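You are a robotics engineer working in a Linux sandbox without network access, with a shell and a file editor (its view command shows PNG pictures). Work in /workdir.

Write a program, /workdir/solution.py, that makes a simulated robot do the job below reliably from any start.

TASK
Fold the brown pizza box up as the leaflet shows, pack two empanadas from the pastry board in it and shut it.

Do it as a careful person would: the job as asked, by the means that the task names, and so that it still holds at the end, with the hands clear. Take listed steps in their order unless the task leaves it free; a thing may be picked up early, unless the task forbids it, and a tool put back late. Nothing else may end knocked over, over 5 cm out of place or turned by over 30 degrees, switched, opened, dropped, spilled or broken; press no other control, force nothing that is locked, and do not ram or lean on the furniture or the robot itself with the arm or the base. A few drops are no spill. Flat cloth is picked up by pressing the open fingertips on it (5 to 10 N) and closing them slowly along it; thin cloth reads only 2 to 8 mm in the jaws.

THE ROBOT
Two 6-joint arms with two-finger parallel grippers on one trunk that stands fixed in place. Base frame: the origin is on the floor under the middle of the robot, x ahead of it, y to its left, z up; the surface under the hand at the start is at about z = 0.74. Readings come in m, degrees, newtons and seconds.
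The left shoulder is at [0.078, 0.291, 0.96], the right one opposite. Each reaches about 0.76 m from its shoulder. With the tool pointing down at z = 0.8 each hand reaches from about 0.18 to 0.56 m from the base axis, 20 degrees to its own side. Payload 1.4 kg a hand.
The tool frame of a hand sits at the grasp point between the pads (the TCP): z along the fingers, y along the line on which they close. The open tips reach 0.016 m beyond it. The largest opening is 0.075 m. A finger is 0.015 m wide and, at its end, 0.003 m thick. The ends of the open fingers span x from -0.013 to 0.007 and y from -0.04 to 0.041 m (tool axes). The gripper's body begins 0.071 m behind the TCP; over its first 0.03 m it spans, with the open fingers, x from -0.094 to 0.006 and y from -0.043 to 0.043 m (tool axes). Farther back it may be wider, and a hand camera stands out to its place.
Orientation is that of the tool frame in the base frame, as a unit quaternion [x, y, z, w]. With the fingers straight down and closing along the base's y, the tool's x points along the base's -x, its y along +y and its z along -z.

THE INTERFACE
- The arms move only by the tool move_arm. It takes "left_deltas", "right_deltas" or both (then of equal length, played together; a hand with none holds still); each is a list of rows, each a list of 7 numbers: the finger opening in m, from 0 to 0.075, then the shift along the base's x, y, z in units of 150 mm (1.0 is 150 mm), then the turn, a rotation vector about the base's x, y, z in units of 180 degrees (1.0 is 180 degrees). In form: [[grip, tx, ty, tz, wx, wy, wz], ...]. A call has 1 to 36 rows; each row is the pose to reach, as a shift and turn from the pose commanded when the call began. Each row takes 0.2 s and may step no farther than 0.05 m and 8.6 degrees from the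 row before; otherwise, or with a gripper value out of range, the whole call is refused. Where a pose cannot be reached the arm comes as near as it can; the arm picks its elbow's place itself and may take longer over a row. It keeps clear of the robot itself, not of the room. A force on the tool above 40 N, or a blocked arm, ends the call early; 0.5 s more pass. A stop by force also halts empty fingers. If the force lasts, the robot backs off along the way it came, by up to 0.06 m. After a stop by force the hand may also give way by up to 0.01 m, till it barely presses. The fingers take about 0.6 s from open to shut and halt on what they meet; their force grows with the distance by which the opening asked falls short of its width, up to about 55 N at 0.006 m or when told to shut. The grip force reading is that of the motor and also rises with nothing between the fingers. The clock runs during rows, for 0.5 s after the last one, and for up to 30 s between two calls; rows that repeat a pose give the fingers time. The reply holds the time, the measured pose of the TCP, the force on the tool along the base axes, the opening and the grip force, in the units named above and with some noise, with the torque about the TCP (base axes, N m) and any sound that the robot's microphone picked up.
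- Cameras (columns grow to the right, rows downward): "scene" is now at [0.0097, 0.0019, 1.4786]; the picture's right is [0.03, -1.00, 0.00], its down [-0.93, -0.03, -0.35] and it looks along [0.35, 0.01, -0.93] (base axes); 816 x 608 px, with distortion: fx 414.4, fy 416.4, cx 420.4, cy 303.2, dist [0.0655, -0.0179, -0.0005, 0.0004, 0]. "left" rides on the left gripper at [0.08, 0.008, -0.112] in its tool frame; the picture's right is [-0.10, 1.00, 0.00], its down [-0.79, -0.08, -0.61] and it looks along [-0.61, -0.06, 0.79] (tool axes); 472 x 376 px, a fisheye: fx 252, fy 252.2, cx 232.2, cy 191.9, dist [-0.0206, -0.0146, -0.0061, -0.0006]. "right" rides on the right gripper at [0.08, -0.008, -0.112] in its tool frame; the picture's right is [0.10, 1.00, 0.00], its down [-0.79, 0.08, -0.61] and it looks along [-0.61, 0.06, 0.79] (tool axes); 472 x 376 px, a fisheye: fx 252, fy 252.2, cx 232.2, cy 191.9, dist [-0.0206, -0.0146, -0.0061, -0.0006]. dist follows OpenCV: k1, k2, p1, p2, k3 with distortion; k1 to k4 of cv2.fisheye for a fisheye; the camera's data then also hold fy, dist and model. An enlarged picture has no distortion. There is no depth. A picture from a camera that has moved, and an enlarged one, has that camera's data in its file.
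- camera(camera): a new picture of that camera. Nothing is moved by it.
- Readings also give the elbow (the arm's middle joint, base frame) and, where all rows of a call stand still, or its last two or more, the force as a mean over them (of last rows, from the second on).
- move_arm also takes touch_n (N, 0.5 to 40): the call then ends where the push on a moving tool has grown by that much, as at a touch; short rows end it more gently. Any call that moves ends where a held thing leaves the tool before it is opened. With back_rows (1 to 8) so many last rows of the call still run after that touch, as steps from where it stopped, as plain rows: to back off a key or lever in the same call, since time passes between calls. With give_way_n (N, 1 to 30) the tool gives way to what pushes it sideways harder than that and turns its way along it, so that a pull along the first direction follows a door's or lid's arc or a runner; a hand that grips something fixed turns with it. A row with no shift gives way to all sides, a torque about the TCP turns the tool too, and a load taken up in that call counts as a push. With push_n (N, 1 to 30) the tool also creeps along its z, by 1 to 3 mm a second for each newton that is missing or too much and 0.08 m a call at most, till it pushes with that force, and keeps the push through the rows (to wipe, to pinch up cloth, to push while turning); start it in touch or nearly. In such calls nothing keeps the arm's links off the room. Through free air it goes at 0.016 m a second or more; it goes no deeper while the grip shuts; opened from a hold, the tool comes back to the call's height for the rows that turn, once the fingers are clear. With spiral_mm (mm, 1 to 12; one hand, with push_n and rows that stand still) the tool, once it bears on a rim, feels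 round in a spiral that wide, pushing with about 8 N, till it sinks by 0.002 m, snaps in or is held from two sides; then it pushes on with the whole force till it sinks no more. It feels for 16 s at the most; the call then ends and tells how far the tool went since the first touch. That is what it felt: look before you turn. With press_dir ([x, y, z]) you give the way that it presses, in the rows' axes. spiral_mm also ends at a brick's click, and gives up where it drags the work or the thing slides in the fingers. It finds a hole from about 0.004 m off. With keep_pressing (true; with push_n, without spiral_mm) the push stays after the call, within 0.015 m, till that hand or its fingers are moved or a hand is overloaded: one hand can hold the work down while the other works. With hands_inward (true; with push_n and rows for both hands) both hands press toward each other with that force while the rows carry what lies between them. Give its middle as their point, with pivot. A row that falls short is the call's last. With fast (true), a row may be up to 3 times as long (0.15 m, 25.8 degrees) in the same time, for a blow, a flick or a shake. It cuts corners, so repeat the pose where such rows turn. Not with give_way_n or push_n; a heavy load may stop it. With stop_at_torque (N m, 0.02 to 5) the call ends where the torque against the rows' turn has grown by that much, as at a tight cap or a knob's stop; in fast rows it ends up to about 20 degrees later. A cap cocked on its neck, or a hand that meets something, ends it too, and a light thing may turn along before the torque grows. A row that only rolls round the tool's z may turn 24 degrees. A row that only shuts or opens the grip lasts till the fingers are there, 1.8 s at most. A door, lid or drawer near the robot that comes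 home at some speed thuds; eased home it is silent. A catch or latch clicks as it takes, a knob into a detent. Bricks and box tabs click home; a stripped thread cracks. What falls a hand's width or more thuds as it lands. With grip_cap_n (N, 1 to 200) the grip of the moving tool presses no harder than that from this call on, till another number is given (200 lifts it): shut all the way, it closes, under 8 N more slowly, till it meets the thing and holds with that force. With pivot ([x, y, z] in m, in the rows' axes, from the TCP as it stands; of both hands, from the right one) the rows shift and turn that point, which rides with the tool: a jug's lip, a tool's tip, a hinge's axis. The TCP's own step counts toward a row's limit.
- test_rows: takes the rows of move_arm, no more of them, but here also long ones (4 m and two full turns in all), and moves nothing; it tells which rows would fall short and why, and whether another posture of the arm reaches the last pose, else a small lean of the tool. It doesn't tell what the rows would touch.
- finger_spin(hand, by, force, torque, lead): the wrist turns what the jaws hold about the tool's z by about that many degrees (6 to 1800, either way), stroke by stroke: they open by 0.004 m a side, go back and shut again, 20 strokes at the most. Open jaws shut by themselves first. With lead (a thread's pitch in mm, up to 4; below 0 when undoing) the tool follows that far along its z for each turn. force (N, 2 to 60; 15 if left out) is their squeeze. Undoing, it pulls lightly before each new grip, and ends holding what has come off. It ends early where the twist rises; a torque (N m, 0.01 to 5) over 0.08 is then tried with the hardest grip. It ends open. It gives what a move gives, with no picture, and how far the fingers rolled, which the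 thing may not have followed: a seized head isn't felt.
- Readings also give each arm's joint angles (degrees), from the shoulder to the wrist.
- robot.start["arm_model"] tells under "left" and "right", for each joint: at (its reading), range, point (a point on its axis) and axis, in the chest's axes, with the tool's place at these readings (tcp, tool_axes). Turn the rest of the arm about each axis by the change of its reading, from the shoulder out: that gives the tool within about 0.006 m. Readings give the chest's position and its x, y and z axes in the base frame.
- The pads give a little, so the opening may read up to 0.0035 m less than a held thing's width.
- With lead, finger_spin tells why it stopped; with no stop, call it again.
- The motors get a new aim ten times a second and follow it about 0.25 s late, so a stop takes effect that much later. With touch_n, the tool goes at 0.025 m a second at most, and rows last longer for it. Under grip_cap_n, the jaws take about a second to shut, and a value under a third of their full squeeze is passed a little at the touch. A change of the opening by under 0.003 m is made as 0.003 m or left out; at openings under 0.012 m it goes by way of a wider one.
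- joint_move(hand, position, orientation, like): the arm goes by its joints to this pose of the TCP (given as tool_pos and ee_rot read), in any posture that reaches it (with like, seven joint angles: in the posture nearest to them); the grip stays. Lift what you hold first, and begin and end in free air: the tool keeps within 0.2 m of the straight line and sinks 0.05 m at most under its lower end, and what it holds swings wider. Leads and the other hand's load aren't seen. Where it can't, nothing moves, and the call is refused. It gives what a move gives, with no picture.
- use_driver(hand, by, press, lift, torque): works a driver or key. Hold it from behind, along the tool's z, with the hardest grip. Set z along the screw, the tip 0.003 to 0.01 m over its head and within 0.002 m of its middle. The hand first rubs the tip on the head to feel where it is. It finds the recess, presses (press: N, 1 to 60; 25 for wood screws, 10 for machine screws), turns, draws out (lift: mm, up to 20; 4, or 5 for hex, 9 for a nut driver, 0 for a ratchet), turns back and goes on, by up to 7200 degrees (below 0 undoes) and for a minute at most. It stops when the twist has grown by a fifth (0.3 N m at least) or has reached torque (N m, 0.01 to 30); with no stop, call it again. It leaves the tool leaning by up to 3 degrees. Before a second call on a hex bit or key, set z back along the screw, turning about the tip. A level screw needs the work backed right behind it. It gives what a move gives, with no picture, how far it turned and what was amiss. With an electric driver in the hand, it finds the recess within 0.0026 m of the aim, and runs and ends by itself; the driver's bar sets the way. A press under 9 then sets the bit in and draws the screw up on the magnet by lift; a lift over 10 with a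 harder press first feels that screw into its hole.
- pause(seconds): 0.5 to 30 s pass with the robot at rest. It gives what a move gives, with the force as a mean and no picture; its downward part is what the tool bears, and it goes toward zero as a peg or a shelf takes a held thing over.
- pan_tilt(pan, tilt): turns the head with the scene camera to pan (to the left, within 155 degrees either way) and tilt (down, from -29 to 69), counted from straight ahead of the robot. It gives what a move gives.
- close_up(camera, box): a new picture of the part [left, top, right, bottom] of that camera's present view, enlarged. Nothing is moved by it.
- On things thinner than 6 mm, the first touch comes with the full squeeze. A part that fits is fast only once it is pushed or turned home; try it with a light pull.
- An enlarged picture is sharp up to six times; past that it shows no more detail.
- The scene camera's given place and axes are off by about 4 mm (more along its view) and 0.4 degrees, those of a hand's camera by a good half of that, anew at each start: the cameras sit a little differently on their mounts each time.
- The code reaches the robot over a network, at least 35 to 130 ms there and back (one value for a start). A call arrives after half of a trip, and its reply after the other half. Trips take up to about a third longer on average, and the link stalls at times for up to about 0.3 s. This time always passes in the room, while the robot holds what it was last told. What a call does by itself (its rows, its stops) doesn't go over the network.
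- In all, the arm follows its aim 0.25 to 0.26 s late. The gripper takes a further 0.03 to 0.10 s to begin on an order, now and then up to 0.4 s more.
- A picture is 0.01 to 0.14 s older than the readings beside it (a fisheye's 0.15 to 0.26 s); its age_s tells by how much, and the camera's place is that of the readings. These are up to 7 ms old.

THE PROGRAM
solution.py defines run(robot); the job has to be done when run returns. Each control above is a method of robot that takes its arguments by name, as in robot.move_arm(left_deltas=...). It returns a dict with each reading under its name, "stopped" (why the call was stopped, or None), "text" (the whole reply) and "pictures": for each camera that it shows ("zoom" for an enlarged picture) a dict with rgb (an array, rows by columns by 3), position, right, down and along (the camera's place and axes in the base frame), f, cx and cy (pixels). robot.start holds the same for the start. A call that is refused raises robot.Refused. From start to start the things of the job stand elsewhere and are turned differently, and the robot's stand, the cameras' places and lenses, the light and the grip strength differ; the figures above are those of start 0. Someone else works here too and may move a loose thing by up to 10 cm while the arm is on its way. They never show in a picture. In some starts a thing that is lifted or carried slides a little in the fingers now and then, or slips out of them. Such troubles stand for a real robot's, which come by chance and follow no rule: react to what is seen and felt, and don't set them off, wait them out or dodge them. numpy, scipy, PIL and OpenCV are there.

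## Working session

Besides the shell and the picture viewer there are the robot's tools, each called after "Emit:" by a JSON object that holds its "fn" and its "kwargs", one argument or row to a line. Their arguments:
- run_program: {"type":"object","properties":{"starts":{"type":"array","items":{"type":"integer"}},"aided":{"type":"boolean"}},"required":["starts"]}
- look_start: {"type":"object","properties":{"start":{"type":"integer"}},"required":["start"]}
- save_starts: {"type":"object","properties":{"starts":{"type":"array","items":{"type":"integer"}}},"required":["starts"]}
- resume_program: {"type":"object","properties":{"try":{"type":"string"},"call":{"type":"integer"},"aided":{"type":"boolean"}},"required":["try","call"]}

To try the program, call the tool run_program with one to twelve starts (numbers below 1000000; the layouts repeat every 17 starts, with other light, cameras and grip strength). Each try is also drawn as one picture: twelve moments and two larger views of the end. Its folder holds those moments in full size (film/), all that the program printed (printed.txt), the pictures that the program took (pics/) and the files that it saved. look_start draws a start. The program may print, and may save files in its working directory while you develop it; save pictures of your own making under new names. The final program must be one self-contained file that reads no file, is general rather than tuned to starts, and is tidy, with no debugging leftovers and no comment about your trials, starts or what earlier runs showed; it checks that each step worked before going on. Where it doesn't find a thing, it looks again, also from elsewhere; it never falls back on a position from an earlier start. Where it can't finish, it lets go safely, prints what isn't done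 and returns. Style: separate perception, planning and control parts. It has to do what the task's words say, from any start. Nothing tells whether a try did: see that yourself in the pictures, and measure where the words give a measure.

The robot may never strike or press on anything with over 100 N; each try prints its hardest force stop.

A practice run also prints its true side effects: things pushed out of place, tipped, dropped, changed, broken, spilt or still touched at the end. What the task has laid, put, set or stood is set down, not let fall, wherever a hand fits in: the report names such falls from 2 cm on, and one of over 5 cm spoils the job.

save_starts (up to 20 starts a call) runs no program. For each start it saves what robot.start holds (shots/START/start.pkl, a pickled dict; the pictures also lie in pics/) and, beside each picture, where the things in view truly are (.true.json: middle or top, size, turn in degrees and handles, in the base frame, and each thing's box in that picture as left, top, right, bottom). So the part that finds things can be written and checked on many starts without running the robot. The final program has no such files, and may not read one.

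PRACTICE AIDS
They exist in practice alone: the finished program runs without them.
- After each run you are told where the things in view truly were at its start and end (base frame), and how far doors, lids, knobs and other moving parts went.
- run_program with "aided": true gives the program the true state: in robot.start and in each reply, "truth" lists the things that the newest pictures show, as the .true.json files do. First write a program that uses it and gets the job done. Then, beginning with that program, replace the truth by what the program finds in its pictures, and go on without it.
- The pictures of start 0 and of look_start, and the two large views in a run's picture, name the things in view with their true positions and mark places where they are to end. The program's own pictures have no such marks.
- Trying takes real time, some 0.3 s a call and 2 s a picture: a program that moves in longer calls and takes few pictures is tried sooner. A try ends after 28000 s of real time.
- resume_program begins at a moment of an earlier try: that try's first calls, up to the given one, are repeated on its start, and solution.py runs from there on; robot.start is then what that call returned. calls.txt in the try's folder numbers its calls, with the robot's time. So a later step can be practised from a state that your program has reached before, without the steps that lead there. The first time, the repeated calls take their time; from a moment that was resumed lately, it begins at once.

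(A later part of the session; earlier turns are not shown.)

```bash
cd /workdir; wc -l src/*.py dev/hooks.py
```

```text
   195 src/a_base.py
   401 src/b_perception.py
   146 src/c_kinematics.py
   274 src/d_control.py
   114 src/d_eyes.py
   695 src/e_strokes.py
   177 src/f_planning.py
   505 src/g_job.py
   173 dev/hooks.py
  2680 total
```

```bash
cd /workdir; cat src/a_base.py src/c_kinematics.py
```

```text
"""Folds a pizza box from its flat blank, packs two empanadas in it and shuts it.

Lengths are in millimetres, forces in newtons and angles in degrees; only the arms'
joints are in radians. Places on the box are (u, v, z): from the middle of its floor,
v toward the lid, u across, z above the table. With the lid on the robot's left, the
"far" parts are at +u and the "near" ones at -u.

Parts: the box's shape, perception, the arms' kinematics, planning, control, the job.
"""
import copy
import itertools
from contextlib import suppress
from dataclasses import dataclass, field, replace
from functools import cached_property, lru_cache
from math import acos, asin, atan2, cos, sin

import cv2
import numpy as np
from scipy.optimize import least_squares
from scipy.spatial import cKDTree
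from scipy.spatial.transform import Rotation

X, Y, Z = np.eye(3)
DOWN = np.diag([-1.0, 1.0, -1.0])
HANDS = ("left", "right")


class Setback(Exception):
    """An attempt has to be broken off; the step can be tried again after a look."""


class NoWay(Setback):
    """A move is not possible; nothing has moved."""


class GiveUp(Exception):
    """The job cannot be finished."""


def cos_sin(degrees):
    return np.cos(np.radians(degrees)), np.sin(np.radians(degrees))


def cross(a, b):
    return np.array([a[1] * b[2] - a[2] * b[1], a[2] * b[0] - a[0] * b[2], a[0] * b[1] - a[1] * b[0]])


def norm(v):
    return float(np.sqrt(np.dot(v, v)))


def from_rotvec(vector):
    return cv2.Rodrigues(np.asarray(vector, float))[0]


def to_rotvec(matrix):
    return Rotation.from_matrix(matrix).as_rotvec()


def turn(axis, degrees):
    return from_rotvec(np.asarray(axis, float) * np.radians(degrees) / max(norm(axis), 1e-12))


def wrap(degrees):
    return (degrees + 180) % 360 - 180


def other(hand):
    return HANDS[hand == "left"]


# ---------------------------------------------------------------------------------------
# The box's shape
# ---------------------------------------------------------------------------------------

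CARD = 3.0
HALF_U, HALF_V = 81.5, 76.5     # the floor, to its creases
SIDE_V = 73.5                   # the sides end here, and the ears begin
WALL = 43.1                     # a wall, from crease to crease
WALL_TOP = 6.6
LID_U, LID_LENGTH = 77.3, 142.9
SIDES = {"near": -1, "far": 1}


class Panel:
    """A convex piece of the flat blank that hangs on its parent along its first edge."""

    def __init__(self, parent, corners):
        self.parent = parent
        flat = np.array(corners, float)
        edges = np.roll(flat, -1, axis=0) - flat
        normals = edges[:, ::-1] * [1, -1] / np.linalg.norm(edges, axis=1)[:, None]
        self.normals = normals * np.sign(((flat - flat.mean(0)) * normals).sum(1))[:, None]
        self.offsets = (flat * self.normals).sum(1)
        self.corners = np.c_[flat, np.full(len(flat), CARD / 2)]
        self.hinge = self.corners[:2].mean(0)
        self.outward = np.r_[-self.normals[0], 0]
        self.length = ((self.corners - self.hinge) @ self.outward).max()


def _panels():
    def strip(v0, half0, v1, half1):
        return [(-half0, v0), (half0, v0), (half1, v1), (-half1, v1)]

    panels = {
        "floor": Panel(None, strip(-HALF_V, HALF_U, HALF_V, HALF_U)),
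        "front wall": Panel("floor", strip(-HALF_V, 83, -119.7, 83)),
        "wall top": Panel("front wall", strip(-119.7, 79, -126.3, 78.6)),
        "inner wall": Panel("wall top", strip(-126.3, 78.6, -168.6, 75.9)),
        "back wall": Panel("floor", strip(HALF_V, 82.5, 119.6, 82.5)),
        "lid": Panel("back wall", strip(119.6, LID_U, 262.5, LID_U)),
        "flap": Panel("lid", strip(262.5, 72.3, 296.3, 60.4)),
    }
    for name, sign in SIDES.items():
        for part, parent, corners in (
            ("side", "floor", [(HALF_U, -SIDE_V), (HALF_U, SIDE_V), (124.7, SIDE_V), (124.7, -SIDE_V)]),
            ("front ear", name + " side",
             [(84.3, -SIDE_V), (122.4, -SIDE_V), (122.4, -109.5), (112.6, -129.2), (84.3, -129.2)]),
            ("back ear", name + " side",
             [(84.3, SIDE_V), (122.4, SIDE_V), (122.4, 103.4), (112.6, 123.2), (84.3, 123.2)]),
            ("wing", "lid", [(LID_U, 125.5), (LID_U, 254.8), (112, 241.5), (112, 164.2), (105.5, 149.8),
                             (98.5, 139.3), (91.3, 131.3), (84.5, 127.3)]),
        ):
            panels[f"{name} {part}"] = Panel(parent, [(sign * u, v) for u, v in corners])
    return panels


PANELS = _panels()

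# One half of the flat blank's outer edge, in runs without a slit.
OUTLINE = (
    [(0, -167.6), (27.1, -167.6), (29.2, -170.6), (60.4, -170.6), (62.3, -167.6), (75.9, -167.6), (79, -119.7)],
    [(84.3, -120), (84.3, -129.2), (112.6, -129.2), (122.4, -109.5), (122.4, -73.6), (124.7, -73.6),
     (124.7, 73.6), (122.4, 73.6), (122.4, 103.4), (112.6, 123.2), (84.3, 123.2)],
    [(84.5, 127.3), (91.3, 131.3), (98.5, 139.3), (105.5, 149.8), (112, 164.2), (112, 241.5), (77.3, 254.8),
     (77.3, 262.5), (72.3, 262.5), (60.4, 296.3), (0, 296.3)],
)


class Box:
    """Where the box lies, and how far each crease is folded (0 flat, 90 square)."""

    def __init__(self, origin, yaw, angles=None):
        self.origin = np.array(origin, float)
        self.yaw = float(yaw)
        self.axes = turn(Z, yaw)
        self.angles = {**dict.fromkeys(PANELS, 0.0), **(angles or {})}
        self._frames = None

    def placed(self, x, y, yaw):
        return Box((x, y, self.origin[2]), yaw, self.angles)

    def folded(self, angles):
        return Box(self.origin, self.yaw, {**self.angles, **angles})

    @property
    def place(self):
        return np.array([*self.origin[:2], self.yaw])

    def way_to(self, goal):
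        """About how far the card has to move to lie like the goal."""
        return norm((goal.place - self.place) * (1, 1, 2.5))

    def point(self, local):
        return self.origin + np.asarray(local, float) @ self.axes.T

    def local(self, point):
        return (np.asarray(point) - self.origin) @ self.axes

    def holds(self, xy):
        return bool(np.all(np.abs(self.local([*xy, 0])[:2]) < (HALF_U, HALF_V)))

    def frames(self):
        """For each panel the rotation and shift that take it from the flat blank into the room."""
        if self._frames is None:
            self._frames = {"floor": (self.axes, self.origin)}
            for name, panel in PANELS.items():
                if panel.parent:
                    rotation, shift = self._frames[panel.parent]
                    fold = turn(cross(panel.outward, Z), self.angles[name])
                    self._frames[name] = (rotation @ fold, shift + rotation @ (panel.hinge - fold @ panel.hinge))
        return self._frames

    def corners(self):
        return {name: PANELS[name].corners @ r.T + t for name, (r, t) in self.frames().items()}

    def distance(self, points, ignore=()):
        """About how near the points come to the card."""
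        nearest = np.inf
        for name, (rotation, shift) in self.frames().items():
            if name not in ignore and len(points):
                flat = (points - shift) @ rotation
                beside = (flat[:, :2] @ PANELS[name].normals.T - PANELS[name].offsets).max(1)
                nearest = min(nearest, np.hypot(np.maximum(beside, 0), flat[:, 2] - CARD / 2).min() - CARD / 2)
        return nearest


# ---------------------------------------------------------------------------------------
# The arms' kinematics and shape
# ---------------------------------------------------------------------------------------

class Chain:
    """The six joints of an arm: swing, shoulder, elbow, wrist pitch, wrist yaw and roll."""

    def __init__(self, start, hand):
        model, used = start["arm_model"][hand], [0, 1, 3, 4, 5, 6]
        chest = np.array(start["chest position"])
        points, axes = 1000 * (np.array(model["point"])[used] + chest), np.array(model["axis"])[used]
        tcp, tool = 1000 * (np.array(model["tcp"]) + chest), np.array(model["tool_axes"]).T
        wrist = points[4] + axes[4] * ((points[5] - points[4]) @ axes[4])
        self.base = np.r_[points[0, :2], points[1, 2]]
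        self.lengths = np.linalg.norm(np.diff([self.base, *points[1:4], wrist], axis=0), axis=1).tolist()
        self.wrist = (wrist - tcp) @ tool
        q = self.joints(tcp, tool)
        signs = np.sign((self.linkage(q).joint_axes * axes).sum(1))
        travel = np.radians(np.array(model["range"]) - np.array(model["at"])[:, None])[used]
        self.limits = np.sort(q[:, None] + signs[:, None] * travel, axis=1)
        self.limits[2, 0] = np.radians(8)       # a straighter elbow is too near its dead point

    def joints(self, tcp, axes):
        """The joint angles for this pose of the tool; beyond reach, those of the stretched arm."""
        offset, upper, fore, drop = self.lengths
        wrist = tcp + axes @ self.wrist - self.base
        swing = atan2(wrist[1], wrist[0])
        out, across = np.array([[cos(swing), sin(swing), 0], [-sin(swing), cos(swing), 0]])
        x, z = axes[:, 0], axes[:, 2]
        pitch = atan2(z @ out, z[2]) % (2 * np.pi)
        far, high = wrist @ out - offset - drop * sin(pitch), wrist[2] - drop * cos(pitch)
        elbow = acos(max(-1, min(1, (far ** 2 + high ** 2 - upper ** 2 - fore ** 2) / (2 * upper * fore))))
        shoulder = atan2(far, high) - atan2(fore * sin(elbow), upper + fore * cos(elbow))
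        yaw_axis = sin(pitch) * Z - cos(pitch) * out
        yaw, roll = asin(max(-1, min(1, z @ across))), atan2(x @ cross(z, yaw_axis), -(x @ yaw_axis))
        return np.array([swing, shoulder, elbow, pitch - shoulder - elbow, yaw, roll])

    def linkage(self, q):
        out, across = np.array([[cos(q[0]), sin(q[0]), 0], [-sin(q[0]), cos(q[0]), 0]])
        points = [self.base]
        for length, pitch in zip(self.lengths, (np.pi / 2, q[1], q[1] + q[2], q[1] + q[2] + q[3])):
            along = sin(pitch) * out + cos(pitch) * Z
            points.append(points[-1] + length * along)
        yaw_axis, z = cross(along, across), along * cos(q[4]) + across * sin(q[4])
        x = cross(z, yaw_axis) * sin(q[5]) - yaw_axis * cos(q[5])
        axes = np.array([x, cross(z, x), z]).T
        return Linkage(points[-1] - axes @ self.wrist, axes, np.array(points + points[-1:]),
                       np.array([Z, across, across, across, yaw_axis, -z]))


@dataclass
class Linkage:
    tcp: np.ndarray
    axes: np.ndarray
    joint_points: np.ndarray
    joint_axes: np.ndarray

    def torques(self, wrench):
        """At the joints, for a force and a torque that the tool exerts at its TCP."""
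        return (self.joint_axes * (np.cross(self.tcp - self.joint_points, wrench[:3]) + wrench[3:])).sum(1)

    def loads(self):
        """About what the arm's own weight puts on each joint, in N m."""
        _, shoulder, elbow, pitch, wrist, _ = self.joint_points
        places = np.array([(shoulder + elbow) / 2, elbow, (elbow + pitch) / 2, pitch,
                           wrist + 39.5 * self.joint_axes[4], self.tcp + self.axes @ (-40, 0, -110)])
        masses, last_joint = np.array([1.0, 0.5, 0.6, 0.4, 0.4, 0.9]), np.array([1, 1, 2, 2, 3, 5])
        levers = (np.cross(places[None] - self.joint_points[:, None], -Z) * self.joint_axes[:, None]).sum(2)
        return 0.0098 * (levers * masses * (last_joint >= np.arange(6)[:, None])).sum(1)


def _shell(*spans):
    grid = np.stack(np.meshgrid(*(np.linspace(a, b, int(np.ceil((b - a) / 12)) + 1) for a, b in spans)), -1)
    outer = np.ones(grid.shape[:3], bool)
    outer[1:-1, 1:-1, 1:-1] = False
    return grid[outer]


def _finger():
    depths, backs, thicknesses = np.array([(0, 1, 2), (12, -7, 3.5), (24, -18, 5), (36, -33, 8),
                                           (48, -52, 13), (60, -74, 18), (72, -94, 22), (84, -94, 22)]).T
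    points = []
    for depth in (*range(0, 48, 4), 48, 60, 72, 84):
        back, thickness = np.interp(depth, depths, backs), np.interp(depth, depths, thicknesses)
        for x in np.linspace(back, 6, 2 + int((6 - back) / (5 if depth < 48 else 12))):
            points += [(x, 0, TIP[2] - depth), (x, thickness, TIP[2] - depth)]
    return np.array(points)


# In the tool's axes: the end of the shut fingers, one finger, and the rest of the hand.
TIP = np.array([3.5, 0, 16.0])
FINGER = _finger()
PALM = _shell((-92, 4), (-43, 43), (-97, -66))
CAMERA = np.vstack([_shell((66, 102), (-20, 20), (-142, -106)), _shell((-10, 66), (-10, 10), (-146, -126))])
WIDEST = 75.0
SHELF_FRONT, SHELF_LEVELS = 160.0, (790.0, 955.0)       # the shelf on the robot's trunk


class Shape:
    """An arm in one posture: points on its hand, and balls that cover its links and motors."""

    RADII = np.r_[[38] * 6, 60, [36] * 6, 48, 41, 36, 36, 41, 31, 31]

    def __init__(self, linkage, opening):
        self.linkage = linkage
        finger = FINGER + (0, max(opening, 0) / 2, 0)
        finger[:, 1] = np.minimum(finger[:, 1], 60 + 0.2 * finger[:, 0])
        self.local = np.vstack([finger, finger * (1, -1, 1), PALM, CAMERA])
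        self.hand = self.local @ linkage.axes.T + linkage.tcp

    @cached_property
    def balls(self):
        (_, shoulder, elbow, pitch, wrist, _), axes = self.linkage.joint_points, self.linkage.joint_axes
        bulge = cross(pitch - elbow, axes[1]) / norm(pitch - elbow)
        return np.vstack([np.linspace(shoulder, elbow, 7), np.linspace(elbow + 45 * bulge, pitch + 12 * bulge, 8)[1:-1],
                          np.linspace(pitch, wrist, 3), wrist + np.outer((35, 64), axes[4]),
                          wrist - np.outer((30, 55), axes[5])])

    @cached_property
    def tree(self):
        return cKDTree(self.hand)

    @property
    def above_tips(self):
        return self.hand[self.local[:, 2] < TIP[2] - 14]

    @property
    def shelf_gap(self):
        x, _, z = np.vstack([self.hand, self.balls[-7:]]).T
        beside = np.maximum(np.maximum(SHELF_LEVELS[0] - z, z - SHELF_LEVELS[1]), 0)
        gaps = np.where(beside > 0, np.hypot(np.maximum(x - SHELF_FRONT, 0), beside), x - SHELF_FRONT)
        return min(gaps[:-7].min(), (gaps[-7:] - self.RADII[-7:]).min())

    def gap(self, other):
        return min(self.tree.query(other.hand, distance_upper_bound=40)[0].min(),
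                   (self.tree.query(other.balls)[0] - self.RADII).min(),
                   (other.tree.query(self.balls)[0] - self.RADII).min(),
                   (np.linalg.norm(self.balls[:, None] - other.balls, axis=2) - self.RADII[:, None] - self.RADII).min())

    def solids(self):
        """Convex pieces that cover the arm: fingers and palm first."""
        cuts = np.cumsum([len(FINGER), len(FINGER), len(PALM)])
        cube = np.array(list(itertools.product((-1.1, 1.1), repeat=3)))
        return np.split(self.hand, cuts) + [ball + radius * cube for ball, radius in zip(self.balls, self.RADII)]
```

```bash
cd /workdir; cat src/d_control.py
```

```text
# ---------------------------------------------------------------------------------------
# Control: soft arms that follow aims
# ---------------------------------------------------------------------------------------

SHUT = -1.0         # as an opening: squeeze
NO_WRENCH = np.zeros(6)
NO_CAP = 200


@dataclass
class Aim:
    """A pose for a hand, the force and torque it is to exert there, and the rows it may take."""

    tcp: np.ndarray
    axes: np.ndarray
    opening: float = 0.0
    wrench: np.ndarray = field(default_factory=NO_WRENCH.copy)
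    rows: int = 0           # 0: as many as the distance needs
    box: Box = None         # the box's state at that moment, where it differs from the stroke's start


def easing(rows):
    """Shares of a way, one for each row, that end gently."""
    return np.r_[np.arange(1, rows), rows - np.array([0.45, 0.12, 0])] / rows


class Arm:
    """Knows where a hand really is, and commands beyond an aim by what the joints will lag.

    `goal` is the wanted (joint angles, opening, wrench); `sense` is the way each joint last turned.
    """

    STIFFNESS = 1000.0 * np.array([80, 80, 80, 10, 10, 10])     # N mm for each radian
    FRICTION = np.radians([0.42, 0, 0, 0.6, 0.9, 0.95])
    FRICTION_BY_LOAD = np.radians([0, 0.17, 0.19, 0.5, 0.5, 0])
    SAG = np.radians([0, 0.1, 0.15, 0.1, 0, 0])
    PLAY = np.radians([0.2, 0.05, 0.05, 0.25, 0.25, 0.7])

    def __init__(self, hand, start):
        self.hand = hand
        self.motor_chain = Chain(start, hand)       # as the robot reads itself
        self.chain = copy.copy(self.motor_chain)    # as calibrated
        self.offsets, self.mount = np.zeros(6), np.zeros(6)
        self.sense, self.learned_friction = np.zeros(6), np.zeros((2, 6))
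        self.read(start)
        self.accept_pose(min(self.opening, WIDEST))

    def read(self, reply):
        self.read_tcp = 1000 * np.array(reply[self.hand + "_tool_pos"])
        self.read_axes = Rotation.from_quat(reply[self.hand + "_ee_rot"]).as_matrix()
        self.read_joints = self.motor_chain.joints(self.read_tcp, self.read_axes)
        self.opening = 1000 * reply[self.hand + "_opening"]

    def accept_pose(self, opening):
        """After a stop the robot counts its commands from the pose that it reads."""
        self.commanded = (self.read_tcp, self.read_axes, opening)
        self.goal = (self.joints, opening, NO_WRENCH)

    @property
    def joints(self):
        return self.read_joints + self.offsets - self.PLAY * self.sense

    @property
    def pose(self):
        return self.chain.linkage(self.joints)

    @property
    def aim(self):
        linkage = self.chain.linkage(self.goal[0])
        return Aim(linkage.tcp, linkage.axes, *self.goal[1:])

    @property
    def shape(self):
        return Shape(self.pose, self.opening)

    def slack(self, q):
        """How many degrees the joints are from their limits; the nearly straight elbow counts for less."""
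        room = (self.chain.limits + self.offsets[:, None] - q[:, None]) * (-1, 1)
        room[2, 0] /= 3.5
        return np.degrees(room.min())

    def allows(self, q, margin):
        return self.slack(q) > margin

    def headroom(self, wanted):
        """How much of that height the hand can rise straight up from its aim."""
        aim = self.aim
        while wanted > 0 and not self.allows(self.chain.joints(aim.tcp + wanted * Z, aim.axes), 2):
            wanted -= 5
        return max(wanted, 0)

    def pushing(self, q, wrench):
        """The joint angles to command so that the hand, held back at q, exerts the wrench."""
        return q + self.chain.linkage(q).torques(wrench) / self.STIFFNESS if wrench.any() else q

    def shapes(self, q, opening, wrench=NO_WRENCH):
        """The arm as it really is, and as the robot takes it to be when it checks a command against itself."""
        return (Shape(self.chain.linkage(q), opening),
                Shape(self.motor_chain.linkage(self.pushing(q, wrench) - self.offsets), opening))

    def camera_motion(self):
        """The rigid motion from where the robot reads the hand's camera to where it really is."""
        pose = self.pose
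        rotation = pose.axes @ from_rotvec(self.mount[3:]) @ self.read_axes.T
        return rotation, pose.tcp + pose.axes @ self.mount[:3] - rotation @ self.read_tcp

    def calibrate(self, sightings, touches):
        """Fits the joints' offsets, the arm's foot and the camera's mount; False if the data disagree.

        A sighting is (joint angles, TCP, axes) as the camera tells them; a touch is (joint angles, height).
        """
        spread = np.r_[[0.04] * 6, [2.5] * 3, [0.004] * 3, [5] * 3]

        def misfits(x):
            found = []
            for q, tcp, axes in sightings:
                pose = self.motor_chain.linkage(q + x[:6])
                found += [tcp - pose.tcp - pose.axes @ x[6:9] - x[12:],
                          170 * to_rotvec(axes @ (pose.axes @ from_rotvec(x[9:12])).T)]
            for q, height in touches:
                pose = self.motor_chain.linkage(q + x[:6])
                found.append([2 * (height - (pose.tcp + pose.axes @ TIP)[2] - x[14])])
            return np.concatenate(found)

        x = least_squares(lambda x: np.r_[misfits(x), 0.7 * x / spread], np.zeros(15), x_scale=spread,
                          loss="soft_l1", f_scale=2).x
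        note(self.hand, "offsets", np.degrees(x[:6]), "mount", x[6:9], "foot", x[12:], "misfits", misfits(x))
        errors = np.linalg.norm(misfits(x)[:6 * len(sightings)].reshape(-1, 6), axis=1)
        if errors.max() > 12:
            del sightings[errors.argmax()]
            return len(sightings) >= 3 and self.calibrate(sightings, touches)
        self.goal = (self.goal[0] + x[:6] - self.offsets, *self.goal[1:])
        self.offsets, self.mount, self.chain.base = x[:6], x[6:12], self.motor_chain.base + x[12:]
        return True

    def path(self, aims, speed, spin):
        """Goals for each row along straight lines through the aims."""
        goals, a, margin = [], self.aim, min(1.5, self.slack(self.goal[0]) - 0.3)
        for b in aims:
            rotation = to_rotvec(b.axes @ a.axes.T)
            length, angle = norm(b.tcp - a.tcp), np.degrees(norm(rotation))
            rows = b.rows or max(1, int(np.ceil(5 * max(length / speed, angle / spin) - 1e-6)))
            gentle = b is aims[-1] and not b.rows and max(length / 8, angle / 1.7) > rows
            for t in easing(rows) if gentle else np.arange(1, rows + 1) / rows:
                q = self.chain.joints(a.tcp + t * (b.tcp - a.tcp), from_rotvec(t * rotation) @ a.axes)
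                if not self.allows(q, margin):
                    raise NoWay(f"the {self.hand} hand cannot reach")
                opening = b.opening if SHUT in (a.opening, b.opening) else a.opening + t * (b.opening - a.opening)
                goals.append((q, opening, a.wrench + t * (b.wrench - a.wrench)))
            a = b
        return goals

    def command(self, goal):
        """Makes this the goal; returns the (TCP, axes, opening) to ask of the robot for it."""
        q, opening, wrench = goal
        self.sense = np.clip(self.sense + (q - self.goal[0]) / np.radians(0.05), -1, 1)
        self.goal = goal
        friction = (self.FRICTION + self.FRICTION_BY_LOAD * np.abs(self.chain.linkage(q).loads())
                    + np.where(self.sense > 0, *self.learned_friction))
        asked = self.motor_chain.linkage(self.pushing(q, wrench) - self.offsets - self.SAG
                                         + (friction + self.PLAY) * self.sense)
        return asked.tcp, asked.axes, float(np.clip(opening, 0, WIDEST))

    def learn(self):
        """Corrects the friction terms by what the free hand falls short; False if it is on its aim."""
        pose, aim = self.pose, self.aim
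        if norm(pose.tcp - aim.tcp) < 1.2 and norm(to_rotvec(pose.axes @ aim.axes.T)) < 0.012:
            return False
        for j, error in enumerate(self.goal[0] - self.joints):
            least = np.radians((0.08, 0.08, 0.1, 0.15, 0.15, 0.3)[j])
            if abs(error) > least:
                if abs(self.sense[j]) == 1:
                    terms = self.learned_friction[int(self.sense[j] < 0)]
                    terms[j] = np.clip(terms[j] + 0.8 * error * self.sense[j], -0.012, 0.02)
                if error * self.sense[j] > 0 or abs(error) > 2 * least:
                    self.sense[j] = np.sign(error)
        return True


class Bot:
    """Both arms, and the line to the robot."""

    def __init__(self, robot):
        self.robot = robot
        self.arms = {hand: Arm(hand, robot.start) for hand in HANDS}
        self.clicks = 0
        self.astray = set()     # the hands whose command is only roughly known

    def call(self, name, **arguments):
        try:
            reply = getattr(self.robot, name)(**arguments)
        except self.robot.Refused as refusal:
            raise NoWay(f"{name} was refused: {refusal}") from refusal
        if "left_tool_pos" in reply:
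            for arm in self.arms.values():
                arm.read(reply)
        self.clicks += sum(line.count("click") for line in reply["text"].splitlines() if line.startswith("heard"))
        return reply

    def move(self, aims, speed=150, spin=25, cap=None):
        """Takes each hand through its aims. False if something slipped from the fingers on the way."""
        return self.play({hand: self.arms[hand].path(aims[hand], speed, spin) for hand in aims}, cap)

    def play(self, paths, cap=None):
        before = {hand: (arm.goal, arm.sense) for hand, arm in self.arms.items()}
        commands = self._commands(paths)
        for first in range(0, len(next(iter(commands.values()))), 36):
            batch = {hand: poses[first:first + 36] for hand, poses in commands.items()}
            arguments = {f"{hand}_deltas": self._rows(hand, poses) for hand, poses in batch.items()}
            try:
                verdict = self.call("test_rows", **arguments)["text"]
                if "short" in verdict:
                    raise NoWay(verdict)
                reply = self.call("move_arm", **arguments, **({"grip_cap_n": cap} if cap else {}))
            except NoWay:
                for hand in paths:
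                    arm = self.arms[hand]
                    arm.goal, arm.sense = before[hand] if first == 0 else ((arm.joints, *arm.goal[1:]), arm.sense)
                raise
            if reply["stopped"] or "short" in reply["text"]:
                return self._stopped(reply["stopped"], paths)
            for hand, poses in batch.items():
                self.arms[hand].commanded = poses[-1]
        return True

    def settle(self, hand, rounds=3):
        arm = self.arms[hand]
        for _ in range(rounds):
            if arm.learn():
                self.play({hand: [arm.goal] * 2})

    def pin_down(self, hand):
        """Gives a hand in free air its command outright, if a stop has left it in doubt."""
        if hand in self.astray:
            tcp, axes, _ = self.arms[hand].commanded
            with suppress(NoWay):
                self.call("joint_move", hand=hand, position=(tcp / 1000).tolist(),
                          orientation=Rotation.from_matrix(axes).as_quat().tolist())
                self.astray.remove(hand)

    def _commands(self, paths):
        """The poses to ask for, as many for each hand, in steps that the robot accepts."""
        commands = {hand: [self.arms[hand].commanded] for hand in paths}
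        for row in range(max(map(len, paths.values()))):
            steps = {hand: (commands[hand][-1], self.arms[hand].command(path[min(row, len(path) - 1)]))
                     for hand, path in paths.items()}
            turns = {hand: to_rotvec(b[1] @ a[1].T) for hand, (a, b) in steps.items()}
            parts = 1 + int(max(max(norm(b[0] - a[0]) / 48, np.degrees(norm(turns[hand])) / 8.3)
                                for hand, (a, b) in steps.items()))
            for hand, (a, b) in steps.items():
                commands[hand] += [(a[0] + t * (b[0] - a[0]), from_rotvec(t * turns[hand]) @ a[1], b[2])
                                   for t in np.arange(1, parts + 1) / parts]
        return {hand: poses[1:] for hand, poses in commands.items()}

    def _rows(self, hand, poses):
        tcp, axes, _ = self.arms[hand].commanded
        return [[opening / 1000, *((p - tcp) / 150).tolist(), *(to_rotvec(r @ axes.T) / np.pi).tolist()]
                for p, r, opening in poses]

    def _stopped(self, reason, paths):
        """A stop makes both hands' commands their measured poses; a row that falls short, only its own."""
        note("STOP", reason)
        pressing = {hand: [arm.goal] * 3 for hand, arm in self.arms.items()
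                    if hand not in paths and arm.goal[2].any()}
        for hand in HANDS if reason else paths:
            self.arms[hand].accept_pose(np.clip(self.arms[hand].opening, 0, WIDEST))
            self.astray.add(hand)
        if "held thing" not in (reason or ""):
            raise Setback(reason or "a row fell short")
        if pressing:
            self.play(pressing)
        return False
```

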